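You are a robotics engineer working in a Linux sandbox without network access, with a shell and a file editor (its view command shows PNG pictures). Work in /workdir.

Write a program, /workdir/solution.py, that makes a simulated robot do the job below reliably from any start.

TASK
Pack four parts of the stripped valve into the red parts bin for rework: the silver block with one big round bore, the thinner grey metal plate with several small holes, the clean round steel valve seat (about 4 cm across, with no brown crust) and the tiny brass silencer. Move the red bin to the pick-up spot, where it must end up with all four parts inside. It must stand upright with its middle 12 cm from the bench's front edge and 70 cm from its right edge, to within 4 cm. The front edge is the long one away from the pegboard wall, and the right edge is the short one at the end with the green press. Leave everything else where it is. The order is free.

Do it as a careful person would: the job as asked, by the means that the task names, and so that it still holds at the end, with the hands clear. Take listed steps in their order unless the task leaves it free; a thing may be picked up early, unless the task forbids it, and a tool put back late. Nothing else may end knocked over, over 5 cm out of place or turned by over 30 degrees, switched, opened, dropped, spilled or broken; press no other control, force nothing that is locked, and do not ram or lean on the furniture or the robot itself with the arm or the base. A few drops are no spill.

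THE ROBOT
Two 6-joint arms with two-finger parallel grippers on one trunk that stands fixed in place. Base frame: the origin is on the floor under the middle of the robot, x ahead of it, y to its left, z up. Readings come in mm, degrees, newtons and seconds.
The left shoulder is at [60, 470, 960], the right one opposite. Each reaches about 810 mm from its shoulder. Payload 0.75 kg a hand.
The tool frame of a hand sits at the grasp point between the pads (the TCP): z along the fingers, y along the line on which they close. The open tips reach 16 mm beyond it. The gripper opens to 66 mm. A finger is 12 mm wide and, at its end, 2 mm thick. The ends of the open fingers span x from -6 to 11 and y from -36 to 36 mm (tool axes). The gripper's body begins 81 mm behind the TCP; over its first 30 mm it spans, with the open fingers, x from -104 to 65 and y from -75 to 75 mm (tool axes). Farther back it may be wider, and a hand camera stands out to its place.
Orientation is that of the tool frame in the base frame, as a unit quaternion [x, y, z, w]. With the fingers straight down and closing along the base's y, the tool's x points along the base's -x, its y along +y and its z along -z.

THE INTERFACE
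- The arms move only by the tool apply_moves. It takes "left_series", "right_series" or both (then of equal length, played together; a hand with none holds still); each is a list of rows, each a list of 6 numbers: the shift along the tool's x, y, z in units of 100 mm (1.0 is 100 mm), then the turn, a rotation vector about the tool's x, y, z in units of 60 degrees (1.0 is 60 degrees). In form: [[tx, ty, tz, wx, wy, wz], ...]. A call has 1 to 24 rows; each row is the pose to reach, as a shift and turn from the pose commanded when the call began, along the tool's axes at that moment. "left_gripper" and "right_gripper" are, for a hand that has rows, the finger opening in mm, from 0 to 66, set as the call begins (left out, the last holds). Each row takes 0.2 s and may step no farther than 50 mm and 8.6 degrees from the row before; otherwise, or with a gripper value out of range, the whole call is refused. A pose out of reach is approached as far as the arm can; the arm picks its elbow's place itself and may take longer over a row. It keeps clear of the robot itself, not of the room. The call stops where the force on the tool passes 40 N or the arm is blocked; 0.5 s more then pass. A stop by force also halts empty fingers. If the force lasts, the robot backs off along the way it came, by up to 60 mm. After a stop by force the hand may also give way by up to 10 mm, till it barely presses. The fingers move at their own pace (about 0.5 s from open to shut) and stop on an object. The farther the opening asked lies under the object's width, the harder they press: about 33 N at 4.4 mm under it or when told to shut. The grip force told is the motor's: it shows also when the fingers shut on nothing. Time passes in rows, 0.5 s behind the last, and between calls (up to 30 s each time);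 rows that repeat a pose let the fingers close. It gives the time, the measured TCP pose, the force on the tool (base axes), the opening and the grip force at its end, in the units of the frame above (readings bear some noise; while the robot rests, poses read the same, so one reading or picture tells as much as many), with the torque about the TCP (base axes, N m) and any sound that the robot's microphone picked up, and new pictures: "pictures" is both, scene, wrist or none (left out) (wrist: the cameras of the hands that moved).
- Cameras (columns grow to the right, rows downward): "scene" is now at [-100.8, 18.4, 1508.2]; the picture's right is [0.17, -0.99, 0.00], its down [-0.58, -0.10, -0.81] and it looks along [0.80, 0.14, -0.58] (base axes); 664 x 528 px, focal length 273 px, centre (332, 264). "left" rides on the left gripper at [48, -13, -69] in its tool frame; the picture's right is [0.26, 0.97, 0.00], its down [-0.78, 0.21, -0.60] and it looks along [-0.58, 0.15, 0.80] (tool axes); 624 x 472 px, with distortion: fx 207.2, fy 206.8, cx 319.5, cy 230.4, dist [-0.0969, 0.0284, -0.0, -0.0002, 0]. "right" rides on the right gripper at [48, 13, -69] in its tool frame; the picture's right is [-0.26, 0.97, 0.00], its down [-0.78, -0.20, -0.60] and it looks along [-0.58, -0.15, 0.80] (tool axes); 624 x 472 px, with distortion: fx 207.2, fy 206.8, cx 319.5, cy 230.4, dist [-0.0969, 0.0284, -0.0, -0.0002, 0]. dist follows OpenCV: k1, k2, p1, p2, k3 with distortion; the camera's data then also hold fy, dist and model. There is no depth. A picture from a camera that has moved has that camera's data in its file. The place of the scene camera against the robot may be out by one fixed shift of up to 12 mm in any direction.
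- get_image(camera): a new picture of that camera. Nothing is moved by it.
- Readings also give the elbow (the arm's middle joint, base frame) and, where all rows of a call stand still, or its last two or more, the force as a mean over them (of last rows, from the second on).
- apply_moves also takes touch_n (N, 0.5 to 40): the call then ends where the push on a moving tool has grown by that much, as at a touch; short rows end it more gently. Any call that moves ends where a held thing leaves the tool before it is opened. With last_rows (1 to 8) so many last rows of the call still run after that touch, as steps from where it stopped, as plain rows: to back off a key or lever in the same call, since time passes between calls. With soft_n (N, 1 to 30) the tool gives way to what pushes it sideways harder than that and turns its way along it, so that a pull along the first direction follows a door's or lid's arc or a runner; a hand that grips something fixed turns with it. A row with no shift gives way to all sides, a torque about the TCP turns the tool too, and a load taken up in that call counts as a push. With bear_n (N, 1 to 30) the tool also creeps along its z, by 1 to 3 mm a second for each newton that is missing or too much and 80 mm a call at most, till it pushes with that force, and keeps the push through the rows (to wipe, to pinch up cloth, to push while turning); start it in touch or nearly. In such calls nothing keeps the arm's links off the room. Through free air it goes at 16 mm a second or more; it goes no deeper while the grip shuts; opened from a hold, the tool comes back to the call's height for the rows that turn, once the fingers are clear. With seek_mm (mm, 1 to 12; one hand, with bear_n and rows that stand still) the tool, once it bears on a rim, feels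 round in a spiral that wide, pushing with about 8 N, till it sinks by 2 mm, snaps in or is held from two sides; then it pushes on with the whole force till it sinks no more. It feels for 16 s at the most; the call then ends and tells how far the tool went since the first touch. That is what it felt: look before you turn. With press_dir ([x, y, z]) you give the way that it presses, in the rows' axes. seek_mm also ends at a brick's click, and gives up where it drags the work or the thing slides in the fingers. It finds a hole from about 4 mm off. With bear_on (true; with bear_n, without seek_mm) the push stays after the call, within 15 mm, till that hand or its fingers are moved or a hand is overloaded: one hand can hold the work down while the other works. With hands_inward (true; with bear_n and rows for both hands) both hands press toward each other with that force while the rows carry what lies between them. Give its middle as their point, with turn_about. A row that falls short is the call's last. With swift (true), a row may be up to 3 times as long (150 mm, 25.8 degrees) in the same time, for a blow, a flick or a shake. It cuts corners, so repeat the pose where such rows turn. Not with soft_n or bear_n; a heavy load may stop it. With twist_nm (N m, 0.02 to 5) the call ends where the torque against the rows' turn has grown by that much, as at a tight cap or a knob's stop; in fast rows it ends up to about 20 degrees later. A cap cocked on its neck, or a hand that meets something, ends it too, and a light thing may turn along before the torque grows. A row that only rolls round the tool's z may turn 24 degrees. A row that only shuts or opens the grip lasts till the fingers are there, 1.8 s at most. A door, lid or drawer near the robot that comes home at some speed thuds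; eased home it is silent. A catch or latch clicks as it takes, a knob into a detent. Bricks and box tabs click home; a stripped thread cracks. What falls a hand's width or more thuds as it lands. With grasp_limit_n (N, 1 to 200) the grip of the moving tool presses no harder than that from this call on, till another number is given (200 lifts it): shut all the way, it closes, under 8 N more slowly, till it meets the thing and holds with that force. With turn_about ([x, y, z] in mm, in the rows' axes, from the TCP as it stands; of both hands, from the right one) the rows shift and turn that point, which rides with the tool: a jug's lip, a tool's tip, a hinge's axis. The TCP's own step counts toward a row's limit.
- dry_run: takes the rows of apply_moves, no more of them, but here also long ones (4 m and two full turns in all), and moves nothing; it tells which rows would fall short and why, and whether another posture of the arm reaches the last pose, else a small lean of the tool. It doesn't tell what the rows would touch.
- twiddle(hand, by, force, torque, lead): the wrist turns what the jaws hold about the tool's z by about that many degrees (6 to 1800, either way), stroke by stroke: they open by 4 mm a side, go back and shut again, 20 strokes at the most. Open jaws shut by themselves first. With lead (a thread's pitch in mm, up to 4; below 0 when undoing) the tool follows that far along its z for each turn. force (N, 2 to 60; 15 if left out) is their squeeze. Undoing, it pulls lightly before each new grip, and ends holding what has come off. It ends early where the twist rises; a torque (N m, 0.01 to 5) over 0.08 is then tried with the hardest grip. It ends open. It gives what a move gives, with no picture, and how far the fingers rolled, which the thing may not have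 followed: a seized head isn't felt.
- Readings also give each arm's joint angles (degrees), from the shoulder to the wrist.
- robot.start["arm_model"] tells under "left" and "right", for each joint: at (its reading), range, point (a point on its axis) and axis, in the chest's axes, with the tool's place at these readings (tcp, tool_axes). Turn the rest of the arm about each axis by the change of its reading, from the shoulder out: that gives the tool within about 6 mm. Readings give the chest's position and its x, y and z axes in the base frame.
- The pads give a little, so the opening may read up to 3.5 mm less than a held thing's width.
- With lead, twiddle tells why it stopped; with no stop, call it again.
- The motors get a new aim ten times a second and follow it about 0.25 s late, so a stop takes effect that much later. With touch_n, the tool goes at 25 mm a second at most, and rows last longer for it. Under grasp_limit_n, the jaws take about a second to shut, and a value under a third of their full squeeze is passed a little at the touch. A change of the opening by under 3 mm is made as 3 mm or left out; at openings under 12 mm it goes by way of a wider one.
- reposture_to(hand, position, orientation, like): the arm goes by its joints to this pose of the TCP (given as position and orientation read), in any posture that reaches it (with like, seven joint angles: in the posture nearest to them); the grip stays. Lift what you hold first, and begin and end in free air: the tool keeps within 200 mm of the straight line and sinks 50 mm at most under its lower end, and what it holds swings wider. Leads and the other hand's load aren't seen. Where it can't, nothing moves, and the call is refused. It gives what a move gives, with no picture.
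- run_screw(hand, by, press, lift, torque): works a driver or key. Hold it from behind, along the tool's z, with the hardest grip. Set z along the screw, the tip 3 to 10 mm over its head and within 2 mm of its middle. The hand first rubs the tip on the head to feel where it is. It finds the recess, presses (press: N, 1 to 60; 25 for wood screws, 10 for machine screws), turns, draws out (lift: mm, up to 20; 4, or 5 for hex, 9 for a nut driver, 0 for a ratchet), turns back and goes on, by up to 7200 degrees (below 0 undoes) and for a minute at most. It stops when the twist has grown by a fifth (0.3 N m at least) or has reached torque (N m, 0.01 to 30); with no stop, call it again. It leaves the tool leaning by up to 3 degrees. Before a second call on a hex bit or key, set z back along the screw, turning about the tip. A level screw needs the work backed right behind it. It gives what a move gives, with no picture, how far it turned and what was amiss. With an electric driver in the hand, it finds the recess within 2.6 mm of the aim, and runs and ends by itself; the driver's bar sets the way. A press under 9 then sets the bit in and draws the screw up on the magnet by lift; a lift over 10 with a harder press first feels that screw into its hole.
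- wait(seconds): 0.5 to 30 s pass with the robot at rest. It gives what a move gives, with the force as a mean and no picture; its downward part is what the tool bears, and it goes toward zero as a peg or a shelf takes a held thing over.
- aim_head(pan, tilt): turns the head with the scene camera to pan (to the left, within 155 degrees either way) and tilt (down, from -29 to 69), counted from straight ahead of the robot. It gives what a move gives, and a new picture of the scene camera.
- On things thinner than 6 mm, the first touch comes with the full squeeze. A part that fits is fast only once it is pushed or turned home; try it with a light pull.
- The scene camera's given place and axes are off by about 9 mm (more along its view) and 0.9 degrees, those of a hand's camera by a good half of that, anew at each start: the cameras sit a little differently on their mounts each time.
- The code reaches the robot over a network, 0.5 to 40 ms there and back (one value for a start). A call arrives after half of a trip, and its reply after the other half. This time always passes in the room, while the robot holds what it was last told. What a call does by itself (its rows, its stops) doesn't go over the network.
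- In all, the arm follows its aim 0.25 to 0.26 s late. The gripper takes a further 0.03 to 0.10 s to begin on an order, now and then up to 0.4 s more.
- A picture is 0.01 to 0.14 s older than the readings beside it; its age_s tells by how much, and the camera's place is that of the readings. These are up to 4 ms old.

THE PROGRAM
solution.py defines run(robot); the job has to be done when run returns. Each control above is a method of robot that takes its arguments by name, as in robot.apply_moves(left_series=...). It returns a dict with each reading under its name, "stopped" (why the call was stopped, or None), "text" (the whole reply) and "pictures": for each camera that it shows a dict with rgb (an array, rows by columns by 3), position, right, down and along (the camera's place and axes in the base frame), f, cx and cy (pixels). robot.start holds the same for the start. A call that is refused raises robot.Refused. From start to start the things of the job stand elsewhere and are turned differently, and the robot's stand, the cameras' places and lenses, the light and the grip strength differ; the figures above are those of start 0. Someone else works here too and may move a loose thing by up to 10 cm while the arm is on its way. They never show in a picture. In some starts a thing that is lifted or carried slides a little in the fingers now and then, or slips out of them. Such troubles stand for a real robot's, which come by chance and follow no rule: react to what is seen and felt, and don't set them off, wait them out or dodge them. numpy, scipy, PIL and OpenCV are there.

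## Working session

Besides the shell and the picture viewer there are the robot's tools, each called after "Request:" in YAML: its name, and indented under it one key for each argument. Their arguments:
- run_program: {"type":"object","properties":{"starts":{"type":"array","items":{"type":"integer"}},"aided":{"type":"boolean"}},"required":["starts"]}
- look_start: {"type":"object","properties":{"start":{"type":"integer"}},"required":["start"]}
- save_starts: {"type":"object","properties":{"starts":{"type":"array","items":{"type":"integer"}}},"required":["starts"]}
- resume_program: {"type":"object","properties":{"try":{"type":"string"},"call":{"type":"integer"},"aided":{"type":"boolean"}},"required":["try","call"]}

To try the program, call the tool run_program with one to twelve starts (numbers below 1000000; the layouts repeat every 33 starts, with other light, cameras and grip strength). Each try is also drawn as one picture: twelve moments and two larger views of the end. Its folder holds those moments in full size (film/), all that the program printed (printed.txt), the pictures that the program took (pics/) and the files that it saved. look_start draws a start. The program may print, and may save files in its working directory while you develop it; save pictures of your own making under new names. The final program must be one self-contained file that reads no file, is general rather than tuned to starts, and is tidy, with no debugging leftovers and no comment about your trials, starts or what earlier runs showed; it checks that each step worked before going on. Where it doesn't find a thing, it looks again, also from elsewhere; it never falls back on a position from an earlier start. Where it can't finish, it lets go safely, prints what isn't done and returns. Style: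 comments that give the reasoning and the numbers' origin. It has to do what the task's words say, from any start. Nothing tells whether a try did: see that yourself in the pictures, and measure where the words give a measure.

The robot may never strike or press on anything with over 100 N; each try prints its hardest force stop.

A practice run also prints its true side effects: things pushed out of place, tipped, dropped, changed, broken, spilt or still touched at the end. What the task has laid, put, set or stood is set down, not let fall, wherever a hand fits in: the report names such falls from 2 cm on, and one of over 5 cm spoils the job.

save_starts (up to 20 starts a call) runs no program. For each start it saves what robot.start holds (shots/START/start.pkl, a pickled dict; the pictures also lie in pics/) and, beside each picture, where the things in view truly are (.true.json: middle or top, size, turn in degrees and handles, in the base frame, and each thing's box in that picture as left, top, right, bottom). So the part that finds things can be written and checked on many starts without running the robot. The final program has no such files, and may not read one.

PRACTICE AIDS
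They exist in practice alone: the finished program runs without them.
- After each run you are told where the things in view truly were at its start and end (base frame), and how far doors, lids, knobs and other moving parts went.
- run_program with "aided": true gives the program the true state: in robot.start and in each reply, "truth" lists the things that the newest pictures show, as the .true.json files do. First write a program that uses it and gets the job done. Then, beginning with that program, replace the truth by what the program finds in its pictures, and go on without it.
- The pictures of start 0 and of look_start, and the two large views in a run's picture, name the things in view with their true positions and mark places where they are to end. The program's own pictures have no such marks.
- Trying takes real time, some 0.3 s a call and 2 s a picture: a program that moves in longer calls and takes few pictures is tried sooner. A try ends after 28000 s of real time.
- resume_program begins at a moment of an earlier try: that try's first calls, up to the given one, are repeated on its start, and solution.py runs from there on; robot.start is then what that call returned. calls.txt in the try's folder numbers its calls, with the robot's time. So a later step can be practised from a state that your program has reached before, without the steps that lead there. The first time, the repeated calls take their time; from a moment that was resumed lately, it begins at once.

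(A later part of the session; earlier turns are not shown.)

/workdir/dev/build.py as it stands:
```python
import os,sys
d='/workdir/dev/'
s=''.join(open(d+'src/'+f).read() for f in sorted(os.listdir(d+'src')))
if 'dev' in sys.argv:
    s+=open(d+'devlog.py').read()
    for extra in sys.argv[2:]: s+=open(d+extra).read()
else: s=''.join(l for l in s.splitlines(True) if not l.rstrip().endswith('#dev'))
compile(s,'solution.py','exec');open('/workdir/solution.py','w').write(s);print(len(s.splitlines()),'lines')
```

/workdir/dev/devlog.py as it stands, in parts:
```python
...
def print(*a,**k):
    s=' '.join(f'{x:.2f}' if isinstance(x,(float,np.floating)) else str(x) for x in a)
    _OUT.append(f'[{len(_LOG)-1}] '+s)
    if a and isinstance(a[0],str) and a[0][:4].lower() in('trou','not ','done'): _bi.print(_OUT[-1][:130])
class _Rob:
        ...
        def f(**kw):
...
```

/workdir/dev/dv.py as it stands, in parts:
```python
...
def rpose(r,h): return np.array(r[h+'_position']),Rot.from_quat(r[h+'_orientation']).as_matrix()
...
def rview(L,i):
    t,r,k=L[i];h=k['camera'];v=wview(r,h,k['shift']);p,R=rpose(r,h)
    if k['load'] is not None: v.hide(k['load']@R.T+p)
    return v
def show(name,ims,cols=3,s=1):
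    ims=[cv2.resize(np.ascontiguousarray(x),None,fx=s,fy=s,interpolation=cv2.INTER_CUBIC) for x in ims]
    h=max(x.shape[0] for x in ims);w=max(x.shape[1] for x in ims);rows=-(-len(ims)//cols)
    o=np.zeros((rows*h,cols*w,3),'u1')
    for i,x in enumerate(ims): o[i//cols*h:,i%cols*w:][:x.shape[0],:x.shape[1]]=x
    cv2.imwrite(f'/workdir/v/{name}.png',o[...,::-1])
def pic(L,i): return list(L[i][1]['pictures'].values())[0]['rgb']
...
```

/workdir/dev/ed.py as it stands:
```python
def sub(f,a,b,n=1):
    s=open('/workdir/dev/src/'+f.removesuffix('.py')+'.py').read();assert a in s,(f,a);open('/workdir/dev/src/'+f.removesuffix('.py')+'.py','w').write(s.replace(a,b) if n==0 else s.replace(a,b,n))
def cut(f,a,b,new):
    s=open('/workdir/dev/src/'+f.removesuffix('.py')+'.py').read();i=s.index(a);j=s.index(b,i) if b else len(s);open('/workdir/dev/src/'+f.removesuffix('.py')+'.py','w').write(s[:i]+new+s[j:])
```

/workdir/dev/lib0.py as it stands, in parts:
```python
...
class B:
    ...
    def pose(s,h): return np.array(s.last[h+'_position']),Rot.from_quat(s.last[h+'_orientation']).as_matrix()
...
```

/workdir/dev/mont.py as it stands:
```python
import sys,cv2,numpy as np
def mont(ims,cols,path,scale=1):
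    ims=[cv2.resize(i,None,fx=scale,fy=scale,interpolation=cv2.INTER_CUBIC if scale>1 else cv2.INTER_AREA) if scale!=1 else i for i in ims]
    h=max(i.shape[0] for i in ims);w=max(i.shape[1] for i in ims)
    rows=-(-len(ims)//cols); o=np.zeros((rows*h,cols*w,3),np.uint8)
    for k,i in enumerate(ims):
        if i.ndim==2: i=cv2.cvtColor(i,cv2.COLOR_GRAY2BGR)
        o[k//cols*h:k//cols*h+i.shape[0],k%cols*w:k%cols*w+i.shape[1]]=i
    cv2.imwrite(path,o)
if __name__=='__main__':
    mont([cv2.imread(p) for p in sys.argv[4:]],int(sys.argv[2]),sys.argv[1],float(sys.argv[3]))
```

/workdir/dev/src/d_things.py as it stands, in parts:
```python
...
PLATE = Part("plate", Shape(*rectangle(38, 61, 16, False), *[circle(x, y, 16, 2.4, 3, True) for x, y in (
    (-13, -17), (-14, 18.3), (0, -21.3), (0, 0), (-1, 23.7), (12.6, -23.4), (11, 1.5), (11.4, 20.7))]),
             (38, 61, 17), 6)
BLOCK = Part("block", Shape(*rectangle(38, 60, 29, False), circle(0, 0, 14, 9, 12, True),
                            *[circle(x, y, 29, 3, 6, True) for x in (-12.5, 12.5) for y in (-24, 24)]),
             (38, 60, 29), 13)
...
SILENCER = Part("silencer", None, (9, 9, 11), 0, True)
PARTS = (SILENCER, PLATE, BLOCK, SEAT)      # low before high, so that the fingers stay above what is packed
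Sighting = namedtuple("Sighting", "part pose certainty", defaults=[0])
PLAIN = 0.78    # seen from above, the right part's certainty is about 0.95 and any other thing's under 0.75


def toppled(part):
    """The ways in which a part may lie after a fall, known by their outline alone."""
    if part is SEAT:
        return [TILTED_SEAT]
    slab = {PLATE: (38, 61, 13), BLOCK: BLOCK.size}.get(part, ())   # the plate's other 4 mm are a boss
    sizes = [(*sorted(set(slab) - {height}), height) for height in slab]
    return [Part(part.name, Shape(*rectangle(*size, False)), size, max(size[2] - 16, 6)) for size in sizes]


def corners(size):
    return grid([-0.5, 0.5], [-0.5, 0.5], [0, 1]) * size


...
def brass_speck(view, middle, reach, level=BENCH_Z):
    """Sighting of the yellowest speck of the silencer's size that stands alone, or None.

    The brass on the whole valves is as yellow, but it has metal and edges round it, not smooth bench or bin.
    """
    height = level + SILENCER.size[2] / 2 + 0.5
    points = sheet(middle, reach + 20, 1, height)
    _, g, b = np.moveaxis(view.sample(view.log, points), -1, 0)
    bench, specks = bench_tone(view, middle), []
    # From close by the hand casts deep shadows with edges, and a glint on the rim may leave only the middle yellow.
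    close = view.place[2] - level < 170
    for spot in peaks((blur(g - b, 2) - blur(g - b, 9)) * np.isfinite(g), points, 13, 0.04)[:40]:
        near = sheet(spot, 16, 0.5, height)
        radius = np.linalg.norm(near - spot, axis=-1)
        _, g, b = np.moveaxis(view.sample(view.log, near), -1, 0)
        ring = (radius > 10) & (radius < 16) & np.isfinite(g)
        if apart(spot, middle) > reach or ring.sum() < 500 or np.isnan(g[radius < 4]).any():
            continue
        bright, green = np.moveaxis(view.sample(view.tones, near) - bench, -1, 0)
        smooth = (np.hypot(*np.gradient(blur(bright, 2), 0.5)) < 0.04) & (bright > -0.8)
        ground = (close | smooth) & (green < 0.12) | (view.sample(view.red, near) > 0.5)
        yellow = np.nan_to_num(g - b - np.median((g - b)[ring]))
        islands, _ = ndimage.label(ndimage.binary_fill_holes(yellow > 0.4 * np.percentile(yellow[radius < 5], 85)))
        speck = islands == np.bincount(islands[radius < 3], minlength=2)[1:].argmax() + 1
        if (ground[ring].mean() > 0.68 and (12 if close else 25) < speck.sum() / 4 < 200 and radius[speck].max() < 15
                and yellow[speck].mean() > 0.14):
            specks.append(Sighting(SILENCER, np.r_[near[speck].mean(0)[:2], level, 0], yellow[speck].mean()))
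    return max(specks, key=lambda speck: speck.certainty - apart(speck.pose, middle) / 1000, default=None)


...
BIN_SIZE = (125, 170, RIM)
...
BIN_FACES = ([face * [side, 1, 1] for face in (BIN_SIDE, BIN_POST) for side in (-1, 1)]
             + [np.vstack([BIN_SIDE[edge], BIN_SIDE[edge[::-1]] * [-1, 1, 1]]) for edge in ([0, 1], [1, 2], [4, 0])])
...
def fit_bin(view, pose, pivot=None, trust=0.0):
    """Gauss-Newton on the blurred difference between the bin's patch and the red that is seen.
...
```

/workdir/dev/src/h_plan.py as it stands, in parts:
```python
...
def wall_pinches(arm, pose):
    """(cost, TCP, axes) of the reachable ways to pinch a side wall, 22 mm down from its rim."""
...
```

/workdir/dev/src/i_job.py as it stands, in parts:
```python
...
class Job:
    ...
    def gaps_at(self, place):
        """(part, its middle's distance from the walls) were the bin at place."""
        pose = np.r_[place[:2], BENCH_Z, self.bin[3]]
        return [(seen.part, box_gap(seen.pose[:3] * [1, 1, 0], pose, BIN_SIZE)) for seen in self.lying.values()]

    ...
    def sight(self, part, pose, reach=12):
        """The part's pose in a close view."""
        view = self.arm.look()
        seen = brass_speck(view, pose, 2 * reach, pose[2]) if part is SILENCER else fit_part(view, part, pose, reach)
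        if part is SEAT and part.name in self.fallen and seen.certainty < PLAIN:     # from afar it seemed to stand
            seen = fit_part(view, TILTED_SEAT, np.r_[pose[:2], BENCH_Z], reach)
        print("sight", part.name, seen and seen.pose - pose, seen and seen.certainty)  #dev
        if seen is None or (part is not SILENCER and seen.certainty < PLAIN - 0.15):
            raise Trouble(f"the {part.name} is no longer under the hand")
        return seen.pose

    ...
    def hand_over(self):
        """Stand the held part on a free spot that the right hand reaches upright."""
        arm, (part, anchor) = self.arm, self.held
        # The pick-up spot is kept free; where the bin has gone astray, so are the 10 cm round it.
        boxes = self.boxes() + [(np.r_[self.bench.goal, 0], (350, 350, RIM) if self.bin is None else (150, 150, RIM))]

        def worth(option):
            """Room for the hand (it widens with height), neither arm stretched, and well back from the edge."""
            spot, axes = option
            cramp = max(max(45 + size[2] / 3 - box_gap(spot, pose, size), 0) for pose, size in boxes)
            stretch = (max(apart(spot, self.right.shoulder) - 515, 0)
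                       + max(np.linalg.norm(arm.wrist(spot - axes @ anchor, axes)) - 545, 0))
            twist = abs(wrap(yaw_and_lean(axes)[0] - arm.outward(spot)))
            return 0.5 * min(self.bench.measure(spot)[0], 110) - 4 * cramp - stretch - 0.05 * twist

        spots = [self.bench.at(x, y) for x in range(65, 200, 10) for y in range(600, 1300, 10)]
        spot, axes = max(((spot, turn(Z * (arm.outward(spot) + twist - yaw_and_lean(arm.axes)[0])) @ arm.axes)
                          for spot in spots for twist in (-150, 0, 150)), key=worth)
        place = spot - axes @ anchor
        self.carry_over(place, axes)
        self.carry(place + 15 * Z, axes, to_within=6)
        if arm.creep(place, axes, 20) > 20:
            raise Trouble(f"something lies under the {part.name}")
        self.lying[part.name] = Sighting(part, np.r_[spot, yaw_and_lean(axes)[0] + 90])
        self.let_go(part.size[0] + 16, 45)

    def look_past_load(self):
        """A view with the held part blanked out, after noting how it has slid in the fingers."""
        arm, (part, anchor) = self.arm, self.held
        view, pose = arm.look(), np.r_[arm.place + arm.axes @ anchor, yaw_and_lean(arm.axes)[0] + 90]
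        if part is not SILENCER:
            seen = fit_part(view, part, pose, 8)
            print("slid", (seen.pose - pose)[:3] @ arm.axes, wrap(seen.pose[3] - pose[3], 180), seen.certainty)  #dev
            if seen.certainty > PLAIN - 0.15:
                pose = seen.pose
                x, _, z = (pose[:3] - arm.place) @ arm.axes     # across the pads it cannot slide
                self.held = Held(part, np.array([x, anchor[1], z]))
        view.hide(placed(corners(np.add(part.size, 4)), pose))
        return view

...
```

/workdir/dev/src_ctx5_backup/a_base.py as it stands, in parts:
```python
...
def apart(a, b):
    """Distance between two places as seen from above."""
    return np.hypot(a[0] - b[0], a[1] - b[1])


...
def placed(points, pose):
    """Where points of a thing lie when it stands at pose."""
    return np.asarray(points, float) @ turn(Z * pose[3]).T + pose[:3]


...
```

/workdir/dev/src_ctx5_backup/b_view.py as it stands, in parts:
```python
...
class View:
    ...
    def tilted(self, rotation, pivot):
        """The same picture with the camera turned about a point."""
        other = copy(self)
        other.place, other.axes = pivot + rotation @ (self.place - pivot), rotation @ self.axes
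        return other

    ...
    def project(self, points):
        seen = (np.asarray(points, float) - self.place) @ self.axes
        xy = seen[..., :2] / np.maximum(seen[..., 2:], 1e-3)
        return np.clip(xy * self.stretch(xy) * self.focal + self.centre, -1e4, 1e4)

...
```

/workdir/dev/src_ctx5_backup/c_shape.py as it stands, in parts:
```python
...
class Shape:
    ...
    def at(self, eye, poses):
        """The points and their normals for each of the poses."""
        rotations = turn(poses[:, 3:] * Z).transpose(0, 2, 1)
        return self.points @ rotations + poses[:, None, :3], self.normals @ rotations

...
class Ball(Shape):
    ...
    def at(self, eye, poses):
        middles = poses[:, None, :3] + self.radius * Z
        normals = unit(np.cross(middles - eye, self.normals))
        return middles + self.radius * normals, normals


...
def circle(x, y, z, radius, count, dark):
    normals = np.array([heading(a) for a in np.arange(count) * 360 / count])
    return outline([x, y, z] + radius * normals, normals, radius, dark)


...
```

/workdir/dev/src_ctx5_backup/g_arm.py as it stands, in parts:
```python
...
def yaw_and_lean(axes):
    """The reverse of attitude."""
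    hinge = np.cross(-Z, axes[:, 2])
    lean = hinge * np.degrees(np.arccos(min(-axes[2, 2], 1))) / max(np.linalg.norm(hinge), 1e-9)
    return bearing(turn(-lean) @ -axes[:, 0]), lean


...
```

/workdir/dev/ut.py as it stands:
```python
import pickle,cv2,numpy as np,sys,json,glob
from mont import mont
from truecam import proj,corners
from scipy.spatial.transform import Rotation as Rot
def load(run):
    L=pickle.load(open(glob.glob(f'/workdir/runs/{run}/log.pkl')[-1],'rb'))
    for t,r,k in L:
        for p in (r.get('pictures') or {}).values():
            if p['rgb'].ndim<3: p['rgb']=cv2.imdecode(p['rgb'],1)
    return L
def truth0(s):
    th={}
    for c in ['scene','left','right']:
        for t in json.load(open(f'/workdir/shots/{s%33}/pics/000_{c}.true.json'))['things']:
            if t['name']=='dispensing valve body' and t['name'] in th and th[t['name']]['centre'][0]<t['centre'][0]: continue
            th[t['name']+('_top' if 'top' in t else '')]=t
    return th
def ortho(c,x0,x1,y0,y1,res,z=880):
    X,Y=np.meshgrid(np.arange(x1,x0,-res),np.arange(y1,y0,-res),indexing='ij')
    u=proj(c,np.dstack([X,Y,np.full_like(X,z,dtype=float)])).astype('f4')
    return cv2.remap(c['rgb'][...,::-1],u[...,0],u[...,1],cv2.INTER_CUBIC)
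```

View /workdir/v/a.png

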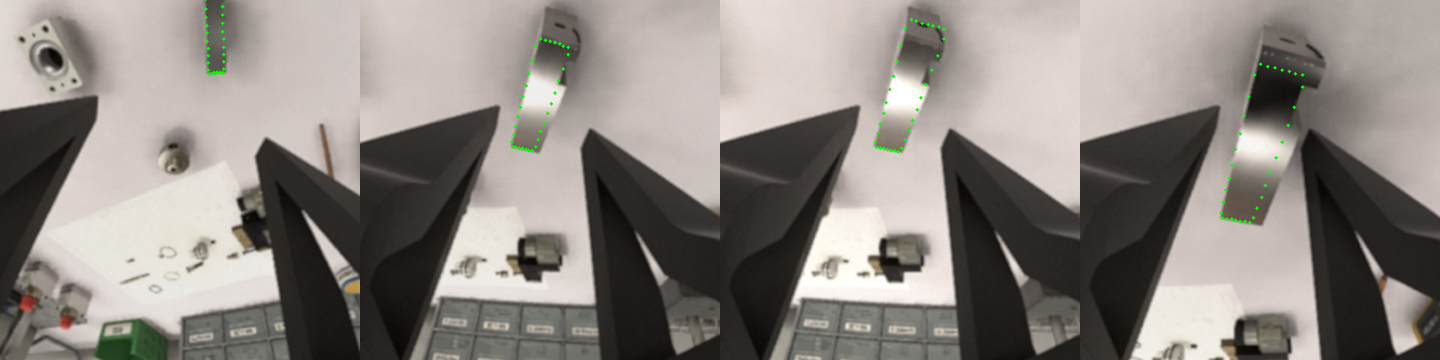

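```bash
cd /workdir/dev; cat > e.py <<'EOF'
from ed import *
sub('d_things',"{PLATE: (38, 61, 13), BLOCK: BLOCK.size}.get(part, ())   # the plate's other 4 mm are a boss","{PLATE: (38, 61, 14), BLOCK: BLOCK.size}.get(part, ())   # the plate's other 3 mm are a boss")
sub('d_things','''PLAIN = 0.78    # seen from above, the right part's certainty is about 0.95 and any other thing's under 0.75
''','''PLAIN = 0.78    # seen from above, the right part's certainty is about 0.95 and any other thing's under 0.75
# Between the fingers it is shaded and seen aslant, and a bare outline scores less still; empty bench scores 0.1.
CLOSE, CLOSE_TOPPLED = 0.63, 0.5
''')
sub('i_job',"(part is not SILENCER and seen.certainty < PLAIN - 0.15):","(part is not SILENCER and seen.certainty < (CLOSE if part in PARTS else CLOSE_TOPPLED)):")
sub('i_job',"if seen.certainty > PLAIN - 0.15:","if seen.certainty > CLOSE:")
sub('i_job','''        self.lying[part.name] = Sighting(part, np.r_[spot, yaw_and_lean(axes)[0] + 90])
''','''        self.lying[part.name] = Sighting(part, np.r_[spot, yaw_and_lean(axes)[0] + 90])
        if part.name in self.fallen:
            self.fallen[part.name] = spot
''')
EOF
python e.py; cat > t_false.py <<'EOF'
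# all brass specks / metal sightings in all logged wrist views that are not the true part
from dv import *
import re
seen=set()
for d in sorted(glob.glob(f'/workdir/runs/020*/log.pkl')+glob.glob(f'/workdir/runs/019*/log.pkl')+glob.glob(f'/workdir/runs/018*/log.pkl')):
    run=d.split('/')[-2];L=load(run);s=int(run.split('start')[1])%33;bx,by=truth0(s)['workbench top_top']['top'][:2];out=[]
    for i,(t,r,k) in enumerate(L):
        if 'view_of/look' in t and ('search' in t or 'locate' in t):
            v=rview(L,i);p,R=rpose(r,k['camera']);mid=p+R[:,2]*(880-p[2])/R[2,2]
            for m in (mid,mid+[90,0,0]):
                b=brass_speck(v,m,170)
                if b and not (640<b.pose[1]-by+1050<840 and b.pose[0]-bx+330<260): out.append((i,int(b.pose[0]-bx+330),int(b.pose[1]-by+1050),round(float(b.certainty),2)))
    print(run,out,flush=True)
EOF
timeout 550 python t_false.py
```

```text
018_start17 [(34, 207, 881, 0.47), (34, 207, 881, 0.47), (36, 212, 874, 0.28), (38, 218, 891, 0.41)]
018_start18 []
018_start19 []
018_start20 [(28, 264, 699, 0.51), (28, 264, 699, 0.51)]
018_start21 []
018_start22 [(24, 283, 1274, 0.17), (24, 283, 1274, 0.17), (32, 292, 817, 0.37), (34, 296, 821, 0.43), (34, 296, 821, 0.43), (36, 299, 809, 0.24), (38, 298, 813, 0.36), (38, 298, 813, 0.36), (48, 292, 811, 0.4), (48, 292, 811, 0.4)]
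018_start23 []
018_start24 []
018_start9 [(18, 273, 794, 0.37), (20, 267, 802, 0.45), (20, 267, 802, 0.45)]
019_start17 [(24, 288, 1280, 0.16), (24, 288, 1280, 0.16), (34, 207, 881, 0.44), (34, 207, 881, 0.44), (36, 212, 874, 0.29), (38, 218, 892, 0.42), (100, 207, 880, 0.46), (100, 207, 880, 0.46), (111, 220, 932, 0.4), (111, 220, 932, 0.4), (113, 217, 930, 0.43), (113, 217, 930, 0.43)]
019_start25 [(77, 99, 588, 0.51), (77, 99, 588, 0.51), (79, 98, 586, 0.49), (79, 98, 586, 0.49)]
019_start26 []
019_start27 []
019_start28 [(22, 202, 908, 0.36), (22, 202, 908, 0.36), (67, 209, 917, 0.43), (67, 209, 917, 0.43)]
019_start29 [(18, 282, 798, 0.47), (20, 270, 796, 0.57), (20, 270, 796, 0.57), (77, 264, 795, 0.48), (77, 264, 795, 0.48)]
019_start30 []
019_start31 []
019_start32 [(28, 283, 688, 0.29), (28, 283, 688, 0.29), (72, 281, 687, 0.36), (72, 281, 687, 0.36)]
020_start34 [(18, 270, 782, 0.37), (20, 281, 788, 0.44), (20, 281, 788, 0.44), (64, 291, 791, 0.44), (64, 291, 791, 0.44)]
020_start37 []
020_start42 [(18, 272, 800, 0.37), (20, 268, 801, 0.47), (20, 268, 801, 0.47), (65, 270, 803, 0.47), (65, 270, 803, 0.47), (100, 321, 797, 0.34), (100, 321, 797, 0.34), (102, 320, 798, 0.34), (102, 320, 798, 0.34)]
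020_start55 [(32, 289, 814, 0.35), (34, 295, 797, 0.44), (34, 295, 797, 0.44), (36, 298, 808, 0.27), (38, 299, 813, 0.37), (38, 299, 813, 0.37), (48, 291, 810, 0.38), (48, 291, 810, 0.38), (100, 296, 816, 0.43), (100, 296, 816, 0.43)]
```

```bash
cd /workdir/dev; cat > t_f2.py <<'EOF'
from dv import *
ims=[]
for run,i,a,b in (('018_start22',24,283,1274),('019_start17',24,288,1280)):
    L=load(run);s=int(run.split('start')[1])%33;bx,by=truth0(s)['workbench top_top']['top'][:2];v=rview(L,i);q=np.array([a+bx-330,b+by-1050,885.])
    im=pic(L,i).copy();u=v.project(q);cv2.circle(im,(int(u[0]),int(u[1])),14,(0,255,0),1);ims.append(im);print(L[i][0],q)
show('a',ims,2,1)
EOF
python t_f2.py; grep -h "fetch silencer" ../runs/01[2-9]*/out.txt ../runs/020*/out.txt | awk '{print $NF}' | sort -n | head -12 | tr '\n' ' '; echo; grep -h "sight silencer" ../runs/01[7-9]*/out.txt ../runs/020*/out.txt | awk '{print $NF}' | sort -n | head -12 | tr '\n' ' '
```

```text
search/view_of/look [533. 274. 885.]
search/view_of/look [538. 330. 885.]
0.22 0.35 0.36 0.37 0.38 0.38 0.39 0.39 0.39 0.40 0.40 0.40 
None None None None None None None 0.30 0.38 0.39 0.43 0.44 
```

View /workdir/v/a.png

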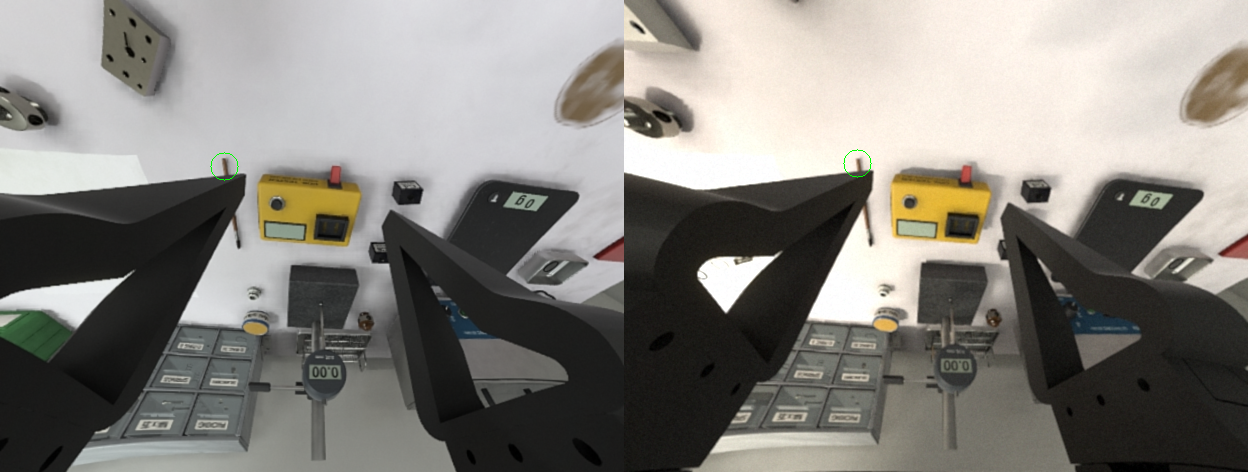

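```bash
cd /workdir/dev; cat > e.py <<'EOF'
from ed import *
sub('d_things','''        if apart(spot, middle) > reach or ring.sum() < 500 or np.isnan(g[radius < 4]).any():
            continue
''','''        if apart(spot, middle) > reach or ring.sum() < 500 or np.isnan(g[radius < (4 if close else 9)]).any():
            continue    # what a finger cuts off may be the end of something longer
''')
sub('d_things','''and yellow[speck].mean() > 0.14):''','''and yellow[speck].mean() > 0.19):     # brass gives 0.22 in a shadow and 0.4 in the light; wood 0.16''')
EOF
python e.py; cat > x_bin.py <<'EOF'

LIMIT=14
_mb,_ba,_dl=Job.measure_bench,Job.bin_arm,Job.deliver
def _mb2(job):
    _mb(job);job.true_goal=job.bench.goal;at=job.bench.at;job.bench.goal=at(150,760)
def _bp(job):
    overhang = np.ptp(placed(corners(BIN_SIZE), job.bin)[:, 0]) / 2
    places = [job.bench.at(x, y) for x in (overhang + 8, 150) for y in range(760, 1200, 20)]
    return sorted((place for place in places if all(gap > part.size[1] / 2 + 15 for part, gap in job.gaps_at(place))),key=job.worth_of, reverse=True)
def _ba2(job):
    if job.bin_moves<=1 and any(wall_pinches(job.left, job.bin)): return job.left
    return _ba(job)
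def _dl2(job):
    job.bench.goal=job.true_goal;_dl(job)
Job.measure_bench,Job.bin_arm,Job.deliver,Job.bin_places=_mb2,_ba2,_dl2,_bp
EOF
python build.py dev x_bin.py; python - <<'EOF'
import sys; sys.path.insert(0,'/workdir/dev')
from ut import *
for s in range(33):
    T=truth0(s);print(s,T['rework bin']['centre'][:2],T['rework bin']['yaw'],end=' | ')
EOF
```

```text
1507 lines
0 [424.0, -71.0] -3.0 | 1 [377.0, -85.0] 111.0 | 2 [393.0, -7.0] 6.0 | 3 [486.0, -3.0] -97.0 | 4 [291.0, -41.0] -18.0 | 5 [336.0, -3.0] 97.0 | 6 [426.0, -63.0] 96.0 | 7 [371.0, -71.0] -40.0 | 8 [326.0, -168.0] 160.0 | 9 [379.0, 0.0] -82.0 | 10 [350.0, -70.0] 77.0 | 11 [270.0, 1.0] -79.0 | 12 [439.0, -47.0] -95.0 | 13 [364.0, -40.0] 158.0 | 14 [398.0, -51.0] -35.0 | 15 [336.0, -55.0] -101.0 | 16 [319.0, -13.0] 3.0 | 17 [367.0, -7.0] -171.0 | 18 [433.0, -1.0] -105.0 | 19 [354.0, -30.0] 87.0 | 20 [377.0, -177.0] -58.0 | 21 [378.0, -37.0] -4.0 | 22 [409.0, -106.0] -82.0 | 23 [307.0, -186.0] -5.0 | 24 [339.0, -122.0] -100.0 | 25 [336.0, -100.0] -38.0 | 26 [432.0, -27.0] 89.0 | 27 [371.0, 13.0] 67.0 | 28 [329.0, -111.0] -30.0 | 29 [365.0, -11.0] -20.0 | 30 [436.0, 67.0] 72.0 | 31 [345.0, -21.0] -110.0 | 32 [369.0, -99.0] 16.0 | 
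```

Request:
run_program:
  starts: [63,44,35]
  aided: true

```text
start 63: the program ran to its end; ended at 2622 s after 2457 calls; force stops 0; side effects: none; picture: runs/021_start63/film.png
truly, at the start (base frame, mm): valve seat middle [555.0, 192.0, 899.0], turned -133.0 degrees; rework bin top [436.0, 67.0, 884.0], turned 72.0 degrees; cylinder block middle [367.0, 279.0, 894.0], turned 126.0 degrees; manifold plate middle [515.0, 296.0, 888.0], turned -150.0 degrees; rework bin middle [436.0, 67.0, 920.0], turned 72.0 degrees; workbench top top [630.0, 150.0, 880.0], turned -90.0 degrees; blue rag middle [429.0, -543.0, 881.0], its own corners [[291.0, -426.0, 881.0], [307.0, -664.0, 881.0], [550.0, -652.0, 881.0], [535.0, -414.0, 882.0]], 100% lying open; test record slip middle [375.0, -716.0, 881.0], its own corners [[325.0, -682.0, 880.0], [325.0, -750.0, 880.0], [425.0, -750.0, 880.0], [425.0, -682.0, 880.0]], 100% lying open; cross screwdriver middle [605.0, -520.0, 895.0], turned 86.0 degrees; hex key middle [595.0, -320.0, 881.0], turned -85.0 degrees; ink pad middle [485.0, -745.0, 886.0], turned -88.0 degrees; test record slip middle [379.0, -788.0, 881.0], its own corners [[329.0, -754.0, 880.0], [329.0, -822.0, 880.0], [429.0, -822.0, 880.0], [429.0, -754.0, 880.0]], 100% lying open; bronze bush middle [595.0, -680.0, 912.0], slid to 0.0 (shut 0.0, open 10.0); stem guide block middle [595.0, -680.0, 895.0], turned -82.0 degrees
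truly, at the end (base frame, mm): valve seat middle [555.0, 192.0, 899.0], turned -133.0 degrees; rework bin top [440.0, -141.0, 884.0], turned 77.0 degrees; cylinder block middle [367.0, 279.0, 894.0], turned 126.0 degrees; manifold plate middle [350.0, 0.0, 888.0], turned -145.0 degrees; rework bin middle [440.0, -141.0, 920.0], turned 77.0 degrees; workbench top top [630.0, 150.0, 880.0], turned -90.0 degrees; test record slip middle [375.0, -716.0, 881.0], its own corners [[325.0, -682.0, 880.0], [325.0, -750.0, 880.0], [425.0, -750.0, 880.0], [425.0, -682.0, 880.0]], 100% lying open; test record slip middle [379.0, -788.0, 881.0], its own corners [[329.0, -754.0, 880.0], [329.0, -822.0, 880.0], [429.0, -822.0, 880.0], [429.0, -754.0, 880.0]], 100% lying open; test record slip middle [375.0, -860.0, 881.0], its own corners [[325.0, -826.0, 880.0], [325.0, -894.0, 881.0], [425.0, -894.0, 880.0], [425.0, -826.0, 880.0]], 100% lying open; blue rag middle [429.0, -543.0, 881.0], its own corners [[291.0, -426.0, 881.0], [307.0, -664.0, 881.0], [550.0, -652.0, 881.0], [535.0, -414.0, 882.0]], 100% lying open; ink pad middle [485.0, -745.0, 886.0], turned -88.0 degrees; rubber stamp middle [490.0, -845.0, 918.0], turned -90.0 degrees
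truly, parts that move: bronze bush slides from 0 (shut) to 10 (open) mm: 0 at the start, 0 to 0 on the way, 0 at the end; vice screw bar turns from 0 (shut) to 200 (open) degrees: 0 at the start, 0 to 0 on the way, 0 at the end; vice jaw slides from 0 (shut) to 80 (open) mm: 0 at the start, 0 to 0 on the way, 0 at the end; gland nut turns from 0 (shut) to 360 (open) degrees: 0 at the start, 0 to 0 on the way, 0 at the end; clamp pad slides from 0 (shut) to 3 (open) mm: -0 at the start, -0 to -0 on the way, -0 at the end; clamp bar turns from -3 (shut) to 90 (open) degrees: 82 at the start, 82 to 82 on the way, 82 at the end; tester power switch turns from -25 (shut) to 25 (open) degrees: -25 at the start, -25 to -25 on the way, -25 at the end; toggle clamp turns from 0 (shut) to 95 (open) degrees: 95 at the start, 95 to 95 on the way, 95 at the end
[329] Trouble: stopped in row 4 (left hand): the held thing left the tool; the commanded pose is now the measured one
[836] Trouble: stopped in row 2 (left hand): the held thing left the tool; the commanded pose is now the measured one
[1254] Trouble: stopped in row 4 (left hand): the held thing left the tool; the commanded pose is now the measured one
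[1435] Trouble: stopped in row 2 (left hand): the held thing left the tool; the commanded pose is now the measured one
[1993] Trouble: stopped in row 2 (left hand): the held thing left the tool; the commanded pose is now the measured one
[1994] Trouble: stopped in row 1 (left hand): the held thing left the tool; the commanded pose is now the measured one
[1995] Trouble: the plate slipped out
[2457] Not done: the plate is not in the bin; the block is not in the bin; the seat is not in the bin; the bin is not known to be

start 44: the program ran to its end; ended at 659 s after 533 calls; force stops 0; side effects: none; picture: runs/021_start44/film.png
truly, at the start (base frame, mm): valve seat middle [418.0, 77.0, 899.0], turned -61.0 degrees; rework bin top [270.0, 1.0, 884.0], turned -79.0 degrees; brass silencer middle [392.0, -156.0, 886.0], turned -113.0 degrees; cylinder block middle [410.0, 280.0, 894.0], turned -134.0 degrees; manifold plate middle [295.0, 320.0, 888.0], turned -78.0 degrees; rework bin middle [270.0, 1.0, 920.0], turned -79.0 degrees; workbench top top [530.0, 150.0, 880.0], turned -90.0 degrees; blue rag middle [329.0, -543.0, 881.0], its own corners [[191.0, -426.0, 881.0], [207.0, -664.0, 881.0], [450.0, -652.0, 881.0], [435.0, -414.0, 882.0]], 100% lying open; cross screwdriver middle [505.0, -520.0, 895.0], turned 86.0 degrees; test record slip middle [275.0, -716.0, 881.0], its own corners [[225.0, -682.0, 880.0], [225.0, -750.0, 880.0], [325.0, -750.0, 880.0], [325.0, -682.0, 880.0]], 100% lying open; gland nut middle [553.0, 264.0, 891.0], turned to 0.0 degrees (shut 0.0, open 360.0); bronze bush middle [495.0, -680.0, 912.0], slid to 0.0 (shut 0.0, open 10.0); coil connector middle [559.0, 287.0, 891.0], turned -88.0 degrees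; stem guide block middle [495.0, -680.0, 895.0], turned -82.0 degrees; ink pad middle [385.0, -745.0, 886.0], turned -88.0 degrees; pressure regulator knob middle [698.0, -452.0, 1094.0], turned to 0.0 degrees (shut 0.0, open 270.0)
truly, at the end (base frame, mm): valve seat middle [368.0, -188.0, 903.0], turned -118.0 degrees; rework bin top [321.0, -202.0, 884.0], turned -71.0 degrees; cylinder block middle [323.0, -179.0, 898.0], turned -160.0 degrees; manifold plate middle [284.0, -214.0, 892.0], turned -161.0 degrees; rework bin middle [321.0, -202.0, 920.0], turned -71.0 degrees; workbench top top [530.0, 150.0, 880.0], turned -90.0 degrees; test record slip middle [275.0, -716.0, 881.0], its own corners [[225.0, -682.0, 880.0], [225.0, -750.0, 880.0], [325.0, -750.0, 880.0], [325.0, -682.0, 880.0]], 100% lying open; test record slip middle [279.0, -788.0, 881.0], its own corners [[229.0, -754.0, 880.0], [229.0, -822.0, 880.0], [329.0, -822.0, 880.0], [329.0, -754.0, 880.0]], 100% lying open; test record slip middle [275.0, -860.0, 881.0], its own corners [[225.0, -826.0, 880.0], [225.0, -894.0, 881.0], [325.0, -894.0, 880.0], [325.0, -826.0, 880.0]], 100% lying open; blue rag middle [329.0, -543.0, 881.0], its own corners [[191.0, -426.0, 881.0], [207.0, -664.0, 881.0], [450.0, -652.0, 881.0], [435.0, -414.0, 882.0]], 100% lying open; ink pad middle [385.0, -745.0, 886.0], turned -88.0 degrees; rubber stamp middle [390.0, -845.0, 918.0], turned -90.0 degrees; solenoid coil middle [490.0, 625.0, 895.0], turned -80.0 degrees; stem guide block middle [495.0, -680.0, 895.0], turned -82.0 degrees; stem guide block middle [490.0, -765.0, 895.0], turned -96.0 degrees; coil tester switch middle [478.0, 525.0, 892.0], turned to -25.0 degrees (shut -25.0, open 25.0)
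truly, parts that move: gland nut turns from 0 (shut) to 360 (open) degrees: 0 at the start, 0 to 0 on the way, 0 at the end; bronze bush slides from 0 (shut) to 10 (open) mm: 0 at the start, 0 to 0 on the way, 0 at the end; pressure regulator knob turns from 0 (shut) to 270 (open) degrees: 0 at the start, 0 to 0 on the way, 0 at the end; vice jaw slides from 0 (shut) to 80 (open) mm: 0 at the start, 0 to 0 on the way, 0 at the end; parts scale tare button slides from 0 (shut) to 2 (open) mm: -0 at the start, -0 to -0 on the way, -0 at the end; clamp pad slides from 0 (shut) to 3 (open) mm: -0 at the start, -0 to -0 on the way, -0 at the end; clamp bar turns from -3 (shut) to 90 (open) degrees: 82 at the start, 82 to 82 on the way, 82 at the end; coil tester switch turns from -25 (shut) to 25 (open) degrees: -25 at the start, -25 to -25 on the way, -25 at the end
[198] Trouble: the plate is no longer under the hand
[533] Done: the bin is at the pick-up spot with all four parts.

start 35: the program ran to its end; ended at 655 s after 512 calls; force stops 0; side effects: none; picture: runs/021_start35/film.png
truly, at the start (base frame, mm): valve seat middle [456.0, 121.0, 899.0], turned -92.0 degrees; rework bin top [393.0, -7.0, 884.0], turned 6.0 degrees; cylinder block middle [304.0, 171.0, 894.0], turned 173.0 degrees; manifold plate middle [391.0, 348.0, 888.0], turned 163.0 degrees; rework bin middle [393.0, -7.0, 920.0], turned 6.0 degrees; workbench top top [580.0, 100.0, 880.0], turned -90.0 degrees; dust cap middle [555.0, -205.0, 948.0], turned -86.0 degrees; dispensing valve body middle [554.0, -205.0, 916.0], turned -86.0 degrees; dust cap middle [650.0, -210.0, 948.0], turned -97.0 degrees; gland nut middle [603.0, 214.0, 891.0], turned to 0.0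 degrees (shut 0.0, open 360.0)
truly, at the end (base frame, mm): valve seat middle [371.0, -210.0, 903.0], turned -83.0 degrees; rework bin top [374.0, -248.0, 884.0], turned 9.0 degrees; cylinder block middle [355.0, -249.0, 898.0], turned 94.0 degrees; manifold plate middle [382.0, -290.0, 892.0], turned -81.0 degrees; rework bin middle [374.0, -248.0, 920.0], turned 9.0 degrees; workbench top top [580.0, 100.0, 880.0], turned -90.0 degrees; test record slip middle [325.0, -766.0, 881.0], its own corners [[275.0, -732.0, 880.0], [275.0, -800.0, 880.0], [375.0, -800.0, 880.0], [375.0, -732.0, 880.0]], 100% lying open; blue rag middle [379.0, -593.0, 881.0], its own corners [[241.0, -476.0, 881.0], [257.0, -714.0, 881.0], [500.0, -702.0, 881.0], [485.0, -464.0, 882.0]], 100% lying open; test record slip middle [329.0, -838.0, 881.0], its own corners [[279.0, -804.0, 880.0], [279.0, -872.0, 880.0], [379.0, -872.0, 880.0], [379.0, -804.0, 880.0]], 100% lying open; ink pad middle [435.0, -795.0, 886.0], turned -88.0 degrees; test record slip middle [325.0, -910.0, 881.0], its own corners [[275.0, -876.0, 880.0], [275.0, -944.0, 881.0], [375.0, -944.0, 880.0], [375.0, -876.0, 880.0]], 100% lying open; rubber stamp middle [440.0, -895.0, 918.0], turned -90.0 degrees; stem guide block middle [545.0, -730.0, 895.0], turned -82.0 degrees; stem guide block middle [540.0, -815.0, 895.0], turned -96.0 degrees; solenoid coil middle [540.0, 575.0, 895.0], turned -80.0 degrees; cross screwdriver middle [555.0, -570.0, 895.0], turned 86.0 degrees
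truly, parts that move: gland nut turns from 0 (shut) to 360 (open) degrees: 0 at the start, 0 to 0 on the way, 0 at the end; vice jaw slides from 0 (shut) to 80 (open) mm: 0 at the start, 0 to 0 on the way, 0 at the end; bronze bush slides from 0 (shut) to 10 (open) mm: 0 at the start, 0 to 0 on the way, 0 at the end; parts scale tare button slides from 0 (shut) to 2 (open) mm: -0 at the start, -0 to -0 on the way, -0 at the end; coil tester switch turns from -25 (shut) to 25 (open) degrees: -25 at the start, -25 to -25 on the way, -25 at the end; measure button slides from 0 (shut) to 3 (open) mm: -0 at the start, -0 to -0 on the way, -0 at the end; clamp pad slides from 0 (shut) to 3 (open) mm: -0 at the start, -0 to -0 on the way, -0 at the end; vice screw bar turns from 0 (shut) to 200 (open) degrees: 0 at the start, 0 to 0 on the way, 0 at the end
[189] Trouble: stopped in row 7 (right hand): the held thing left the tool; the commanded pose is now the measured one
[512] Done: the bin is at the pick-up spot with all four parts.
```

```bash
cd /workdir/dev; grep -E "fetch|Trouble|bin " ../runs/021_start63/out.txt | head -50;  grep -E "bin " ../runs/021_start44/out.txt ../runs/021_start35/out.txt | cut -d/ -f3- | head -60
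```

```text
[27] bin check [-2.8  2.8  1.5  0.1] 0.03
[41] bin carry 0.01 2.40
[44] bin carry 0.01 2.40
[48] bin carry 0.01 2.40
[67] fetch silencer (9, 9, 11) [ 485.6 -139.9  880.     0. ] 0.85
[130] bin check [ 3.3 -1.6 -0.6 -0.1] 0.02
[145] bin carry 0.01 2.40
[148] bin carry 0.01 2.40
[152] bin carry 0.01 2.40
[173] fetch plate (38, 61, 17) [508.  300.7 878.  208.4] 0.98
[208] fetch plate (38, 61, 17) [350.1  30.2 870.8 213. ] 0.95
[243] fetch plate (38, 61, 17) [348.4  28.5 868.9 213.6] 0.95
[276] fetch plate (38, 61, 17) [350.6  29.  870.1 214. ] 0.95
[312] fetch plate (38, 61, 17) [347.   30.7 869.5 215.2] 0.96
[329] Trouble: stopped in row 4 (left hand): the held thing left the tool; the commanded pose is now the measured one
[343] bin check [ 2.4 -0.3 -1.  -1.1] 0.02
[359] bin carry 0.01 2.40
[362] bin carry 0.02 2.40
[365] bin carry 0.02 2.40
[384] fetch plate (38, 61, 17) [345.4  32.3 871.3 211.4] 0.96
[423] fetch plate (38, 61, 17) [347.8  29.8 870.7 213. ] 0.95
[459] fetch plate (38, 61, 17) [350.5  29.6 869.1 213.6] 0.94
[494] fetch plate (38, 61, 17) [348.1  28.6 870.7 213. ] 0.93
[527] fetch plate (38, 61, 17) [349.1  27.1 870.2 212.8] 0.95
[563] fetch plate (38, 61, 17) [349.5  31.1 871.6 212.8] 0.95
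[596] fetch plate (38, 61, 17) [350.4  29.7 870.1 213.4] 0.94
[630] fetch plate (38, 61, 17) [349.2  30.7 871.  212.6] 0.95
[666] fetch plate (38, 61, 17) [349.4  26.9 870.7 212.4] 0.93
[704] fetch plate (38, 61, 17) [349.6  30.1 871.5 213. ] 0.94
[747] fetch plate (38, 61, 17) [348.3  30.5 870.8 213.6] 0.96
[785] fetch plate (38, 61, 17) [350.   28.7 870.  213.4] 0.94
[818] fetch plate (38, 61, 17) [349.6  29.3 870.  213.2] 0.96
[836] Trouble: stopped in row 2 (left hand): the held thing left the tool; the commanded pose is now the measured one
[852] bin check [ 2.5 -0.8 -2.3 -1. ] 0.02
[868] bin carry 0.02 2.40
[871] bin carry 0.02 2.40
[874] bin carry 0.02 2.40
[894] fetch plate (38, 61, 17) [353.7  29.8 870.3 581.8] 0.97
[927] fetch plate (38, 61, 17) [350.9  28.1 869.6 213.6] 0.94
[965] fetch plate (38, 61, 17) [348.4  25.1 871.  213.8] 0.96
[1002] fetch plate (38, 61, 17) [351.4  27.1 868.7 213.2] 0.97
[1038] fetch plate (38, 61, 17) [350.2  29.5 870.3 213.4] 0.97
[1073] fetch plate (38, 61, 17) [348.8  28.8 872.  213.6] 0.96
[1109] fetch plate (38, 61, 17) [350.2  27.9 869.5 213.6] 0.95
[1146] fetch plate (38, 61, 17) [352.   28.4 872.2 213.2] 0.94
[1184] fetch plate (38, 61, 17) [350.4  27.4 868.8 213.6] 0.96
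[1226] fetch plate (38, 61, 17) [349.5  29.1 871.5 212.4] 0.95
[1254] Trouble: stopped in row 4 (left hand): the held thing left the tool; the commanded pose is now the measured one
[1268] bin check [ 2.4 -0.4 -1.6 -1.1] 0.02
[1284] bin carry 0.01 2.40
021_start44/out.txt:[98] bin check [-0.   1.8  0.3  1. ] 0.04
021_start44/out.txt:[113] bin carry 0.00 2.50
021_start44/out.txt:[116] bin carry 0.00 2.50
021_start44/out.txt:[119] bin carry 0.00 2.50
021_start44/out.txt:[151] bin check [-1.  -0.  -2.8 -1.7] 0.02
021_start44/out.txt:[166] bin carry 0.03 2.50
021_start44/out.txt:[169] bin carry 0.03 2.50
021_start44/out.txt:[172] bin carry 0.03 2.50
021_start44/out.txt:[492] bin at [138.5 767.7]
021_start44/out.txt:[501] bin check [ 0.2 -1.4 -0.5 -1.9] 0.02
021_start44/out.txt:[515] bin carry 0.04 2.50
021_start44/out.txt:[518] bin carry 0.02 2.50
021_start44/out.txt:[521] bin carry 0.05 2.50
021_start44/out.txt:[533] bin at [117.6 698.9]
021_start44/out.txt:[533] Done: the bin is at the pick-up spot with all four parts.
021_start35/out.txt:[32] bin check [-1.  -3.2 -0.5 -2.2] 0.10
021_start35/out.txt:[47] bin carry 0.01 2.50
021_start35/out.txt:[50] bin carry 0.02 2.50
021_start35/out.txt:[53] bin carry 0.02 2.50
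021_start35/out.txt:[77] bin check [-0.2  0.9 -1.1  0.6] 0.05
021_start35/out.txt:[91] bin carry 0.01 2.50
021_start35/out.txt:[94] bin carry 0.01 2.50
021_start35/out.txt:[97] bin carry 0.01 2.50
021_start35/out.txt:[171] bin check [ 1.1  1.  -0.4  0.5] 0.06
021_start35/out.txt:[185] bin carry 0.00 2.50
021_start35/out.txt:[470] bin at [126.2 766.8]
021_start35/out.txt:[478] bin check [0.1 1.2 0.2 0.2] 0.07
021_start35/out.txt:[493] bin carry 0.01 2.50
021_start35/out.txt:[496] bin carry 0.00 2.50
021_start35/out.txt:[499] bin carry 0.02 2.60
021_start35/out.txt:[512] bin at [122.8 702.2]
021_start35/out.txt:[512] Done: the bin is at the pick-up spot with all four parts.
```

```bash
cd /workdir/dev; grep -h "bin check" ../runs/01[4-9]*/out.txt ../runs/02*/out.txt | awk '{print $NF}' | sort -n | uniq -c | tr '\n' ';'; echo; grep -H "bin check" ../runs/01[4-9]*/out.txt ../runs/02*/out.txt | awk '$NF>0.075' | cut -d/ -f3-; grep -H "\] pack \[" ../runs/01[4-9]*/out.txt ../runs/02*/out.txt | sed -E 's/.*runs\/([^\/]*)\/out.txt:(\[[0-9]*\]).*\] ([0-9.]+) \[.*/\3 \1 \2/' | sort -n | tail -12; cat > t_b.py <<'EOF'
from dv import *
L=load('021_start35');ims=[]
for i in (32,478):
    v=rview(L,i);p,R=rpose(L[i][1],L[i][2]['camera']);f=fit_bin(v,L[i][2]['bin'],p,0.15);im=pic(L,i).copy();w=v.tilted(f.tilt,p)
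    for face in BIN_FACES:
        q=placed(face,f.pose);q=np.vstack([np.linspace(a,b,20) for a,b in zip(q,np.roll(q,1,0))]);cv2.polylines(im,[w.project(q).astype('i4')],True,(0,255,0),1)
    ims+=[im,np.dstack([np.nan_to_num(v.red,nan=.5)*255]*3).astype('u1')];print(f.misfit,L[i][2]['camera'])
show('a',ims,2,1)
EOF
python t_b.py
```

```text
     24 0.02;     23 0.03;     17 0.04;     13 0.05;     10 0.06;      5 0.07;      1 0.08;      1 0.10;      1 0.31;      1 0.41;      1 0.46;      1 0.47;
017_start14/out.txt:[29] bin check [  5.5 -10.2 -24.1   2.6] 0.31
018_start19/out.txt:[45] bin check [ -0.1 -13.9  -1.9   6.5] 0.46
019_start17/out.txt:[489] bin check [ 2.3 -5.7 -1.7 -1. ] 0.08
019_start29/out.txt:[28] bin check [13.7  3.4 -5.3 -8.7] 0.47
019_start30/out.txt:[72] bin check [ 11.3  11.4  -3.  -11.6] 0.41
021_start35/out.txt:[32] bin check [-1.  -3.2 -0.5 -2.2] 0.10
0.06 019_start26 [325]
0.06 019_start30 [318]
0.07 018_start23 [219]
0.08 020_start34 [351]
0.10 019_start27 [272]
0.12 019_start27 [234]
1.00 014_start2 [297]
1.00 014_start2 [352]
1.00 014_start4 [238]
1.00 014_start4 [523]
1.00 014_start4 [584]
1.00 014_start4 [641]
0.097100995 left
0.07216784 right
```

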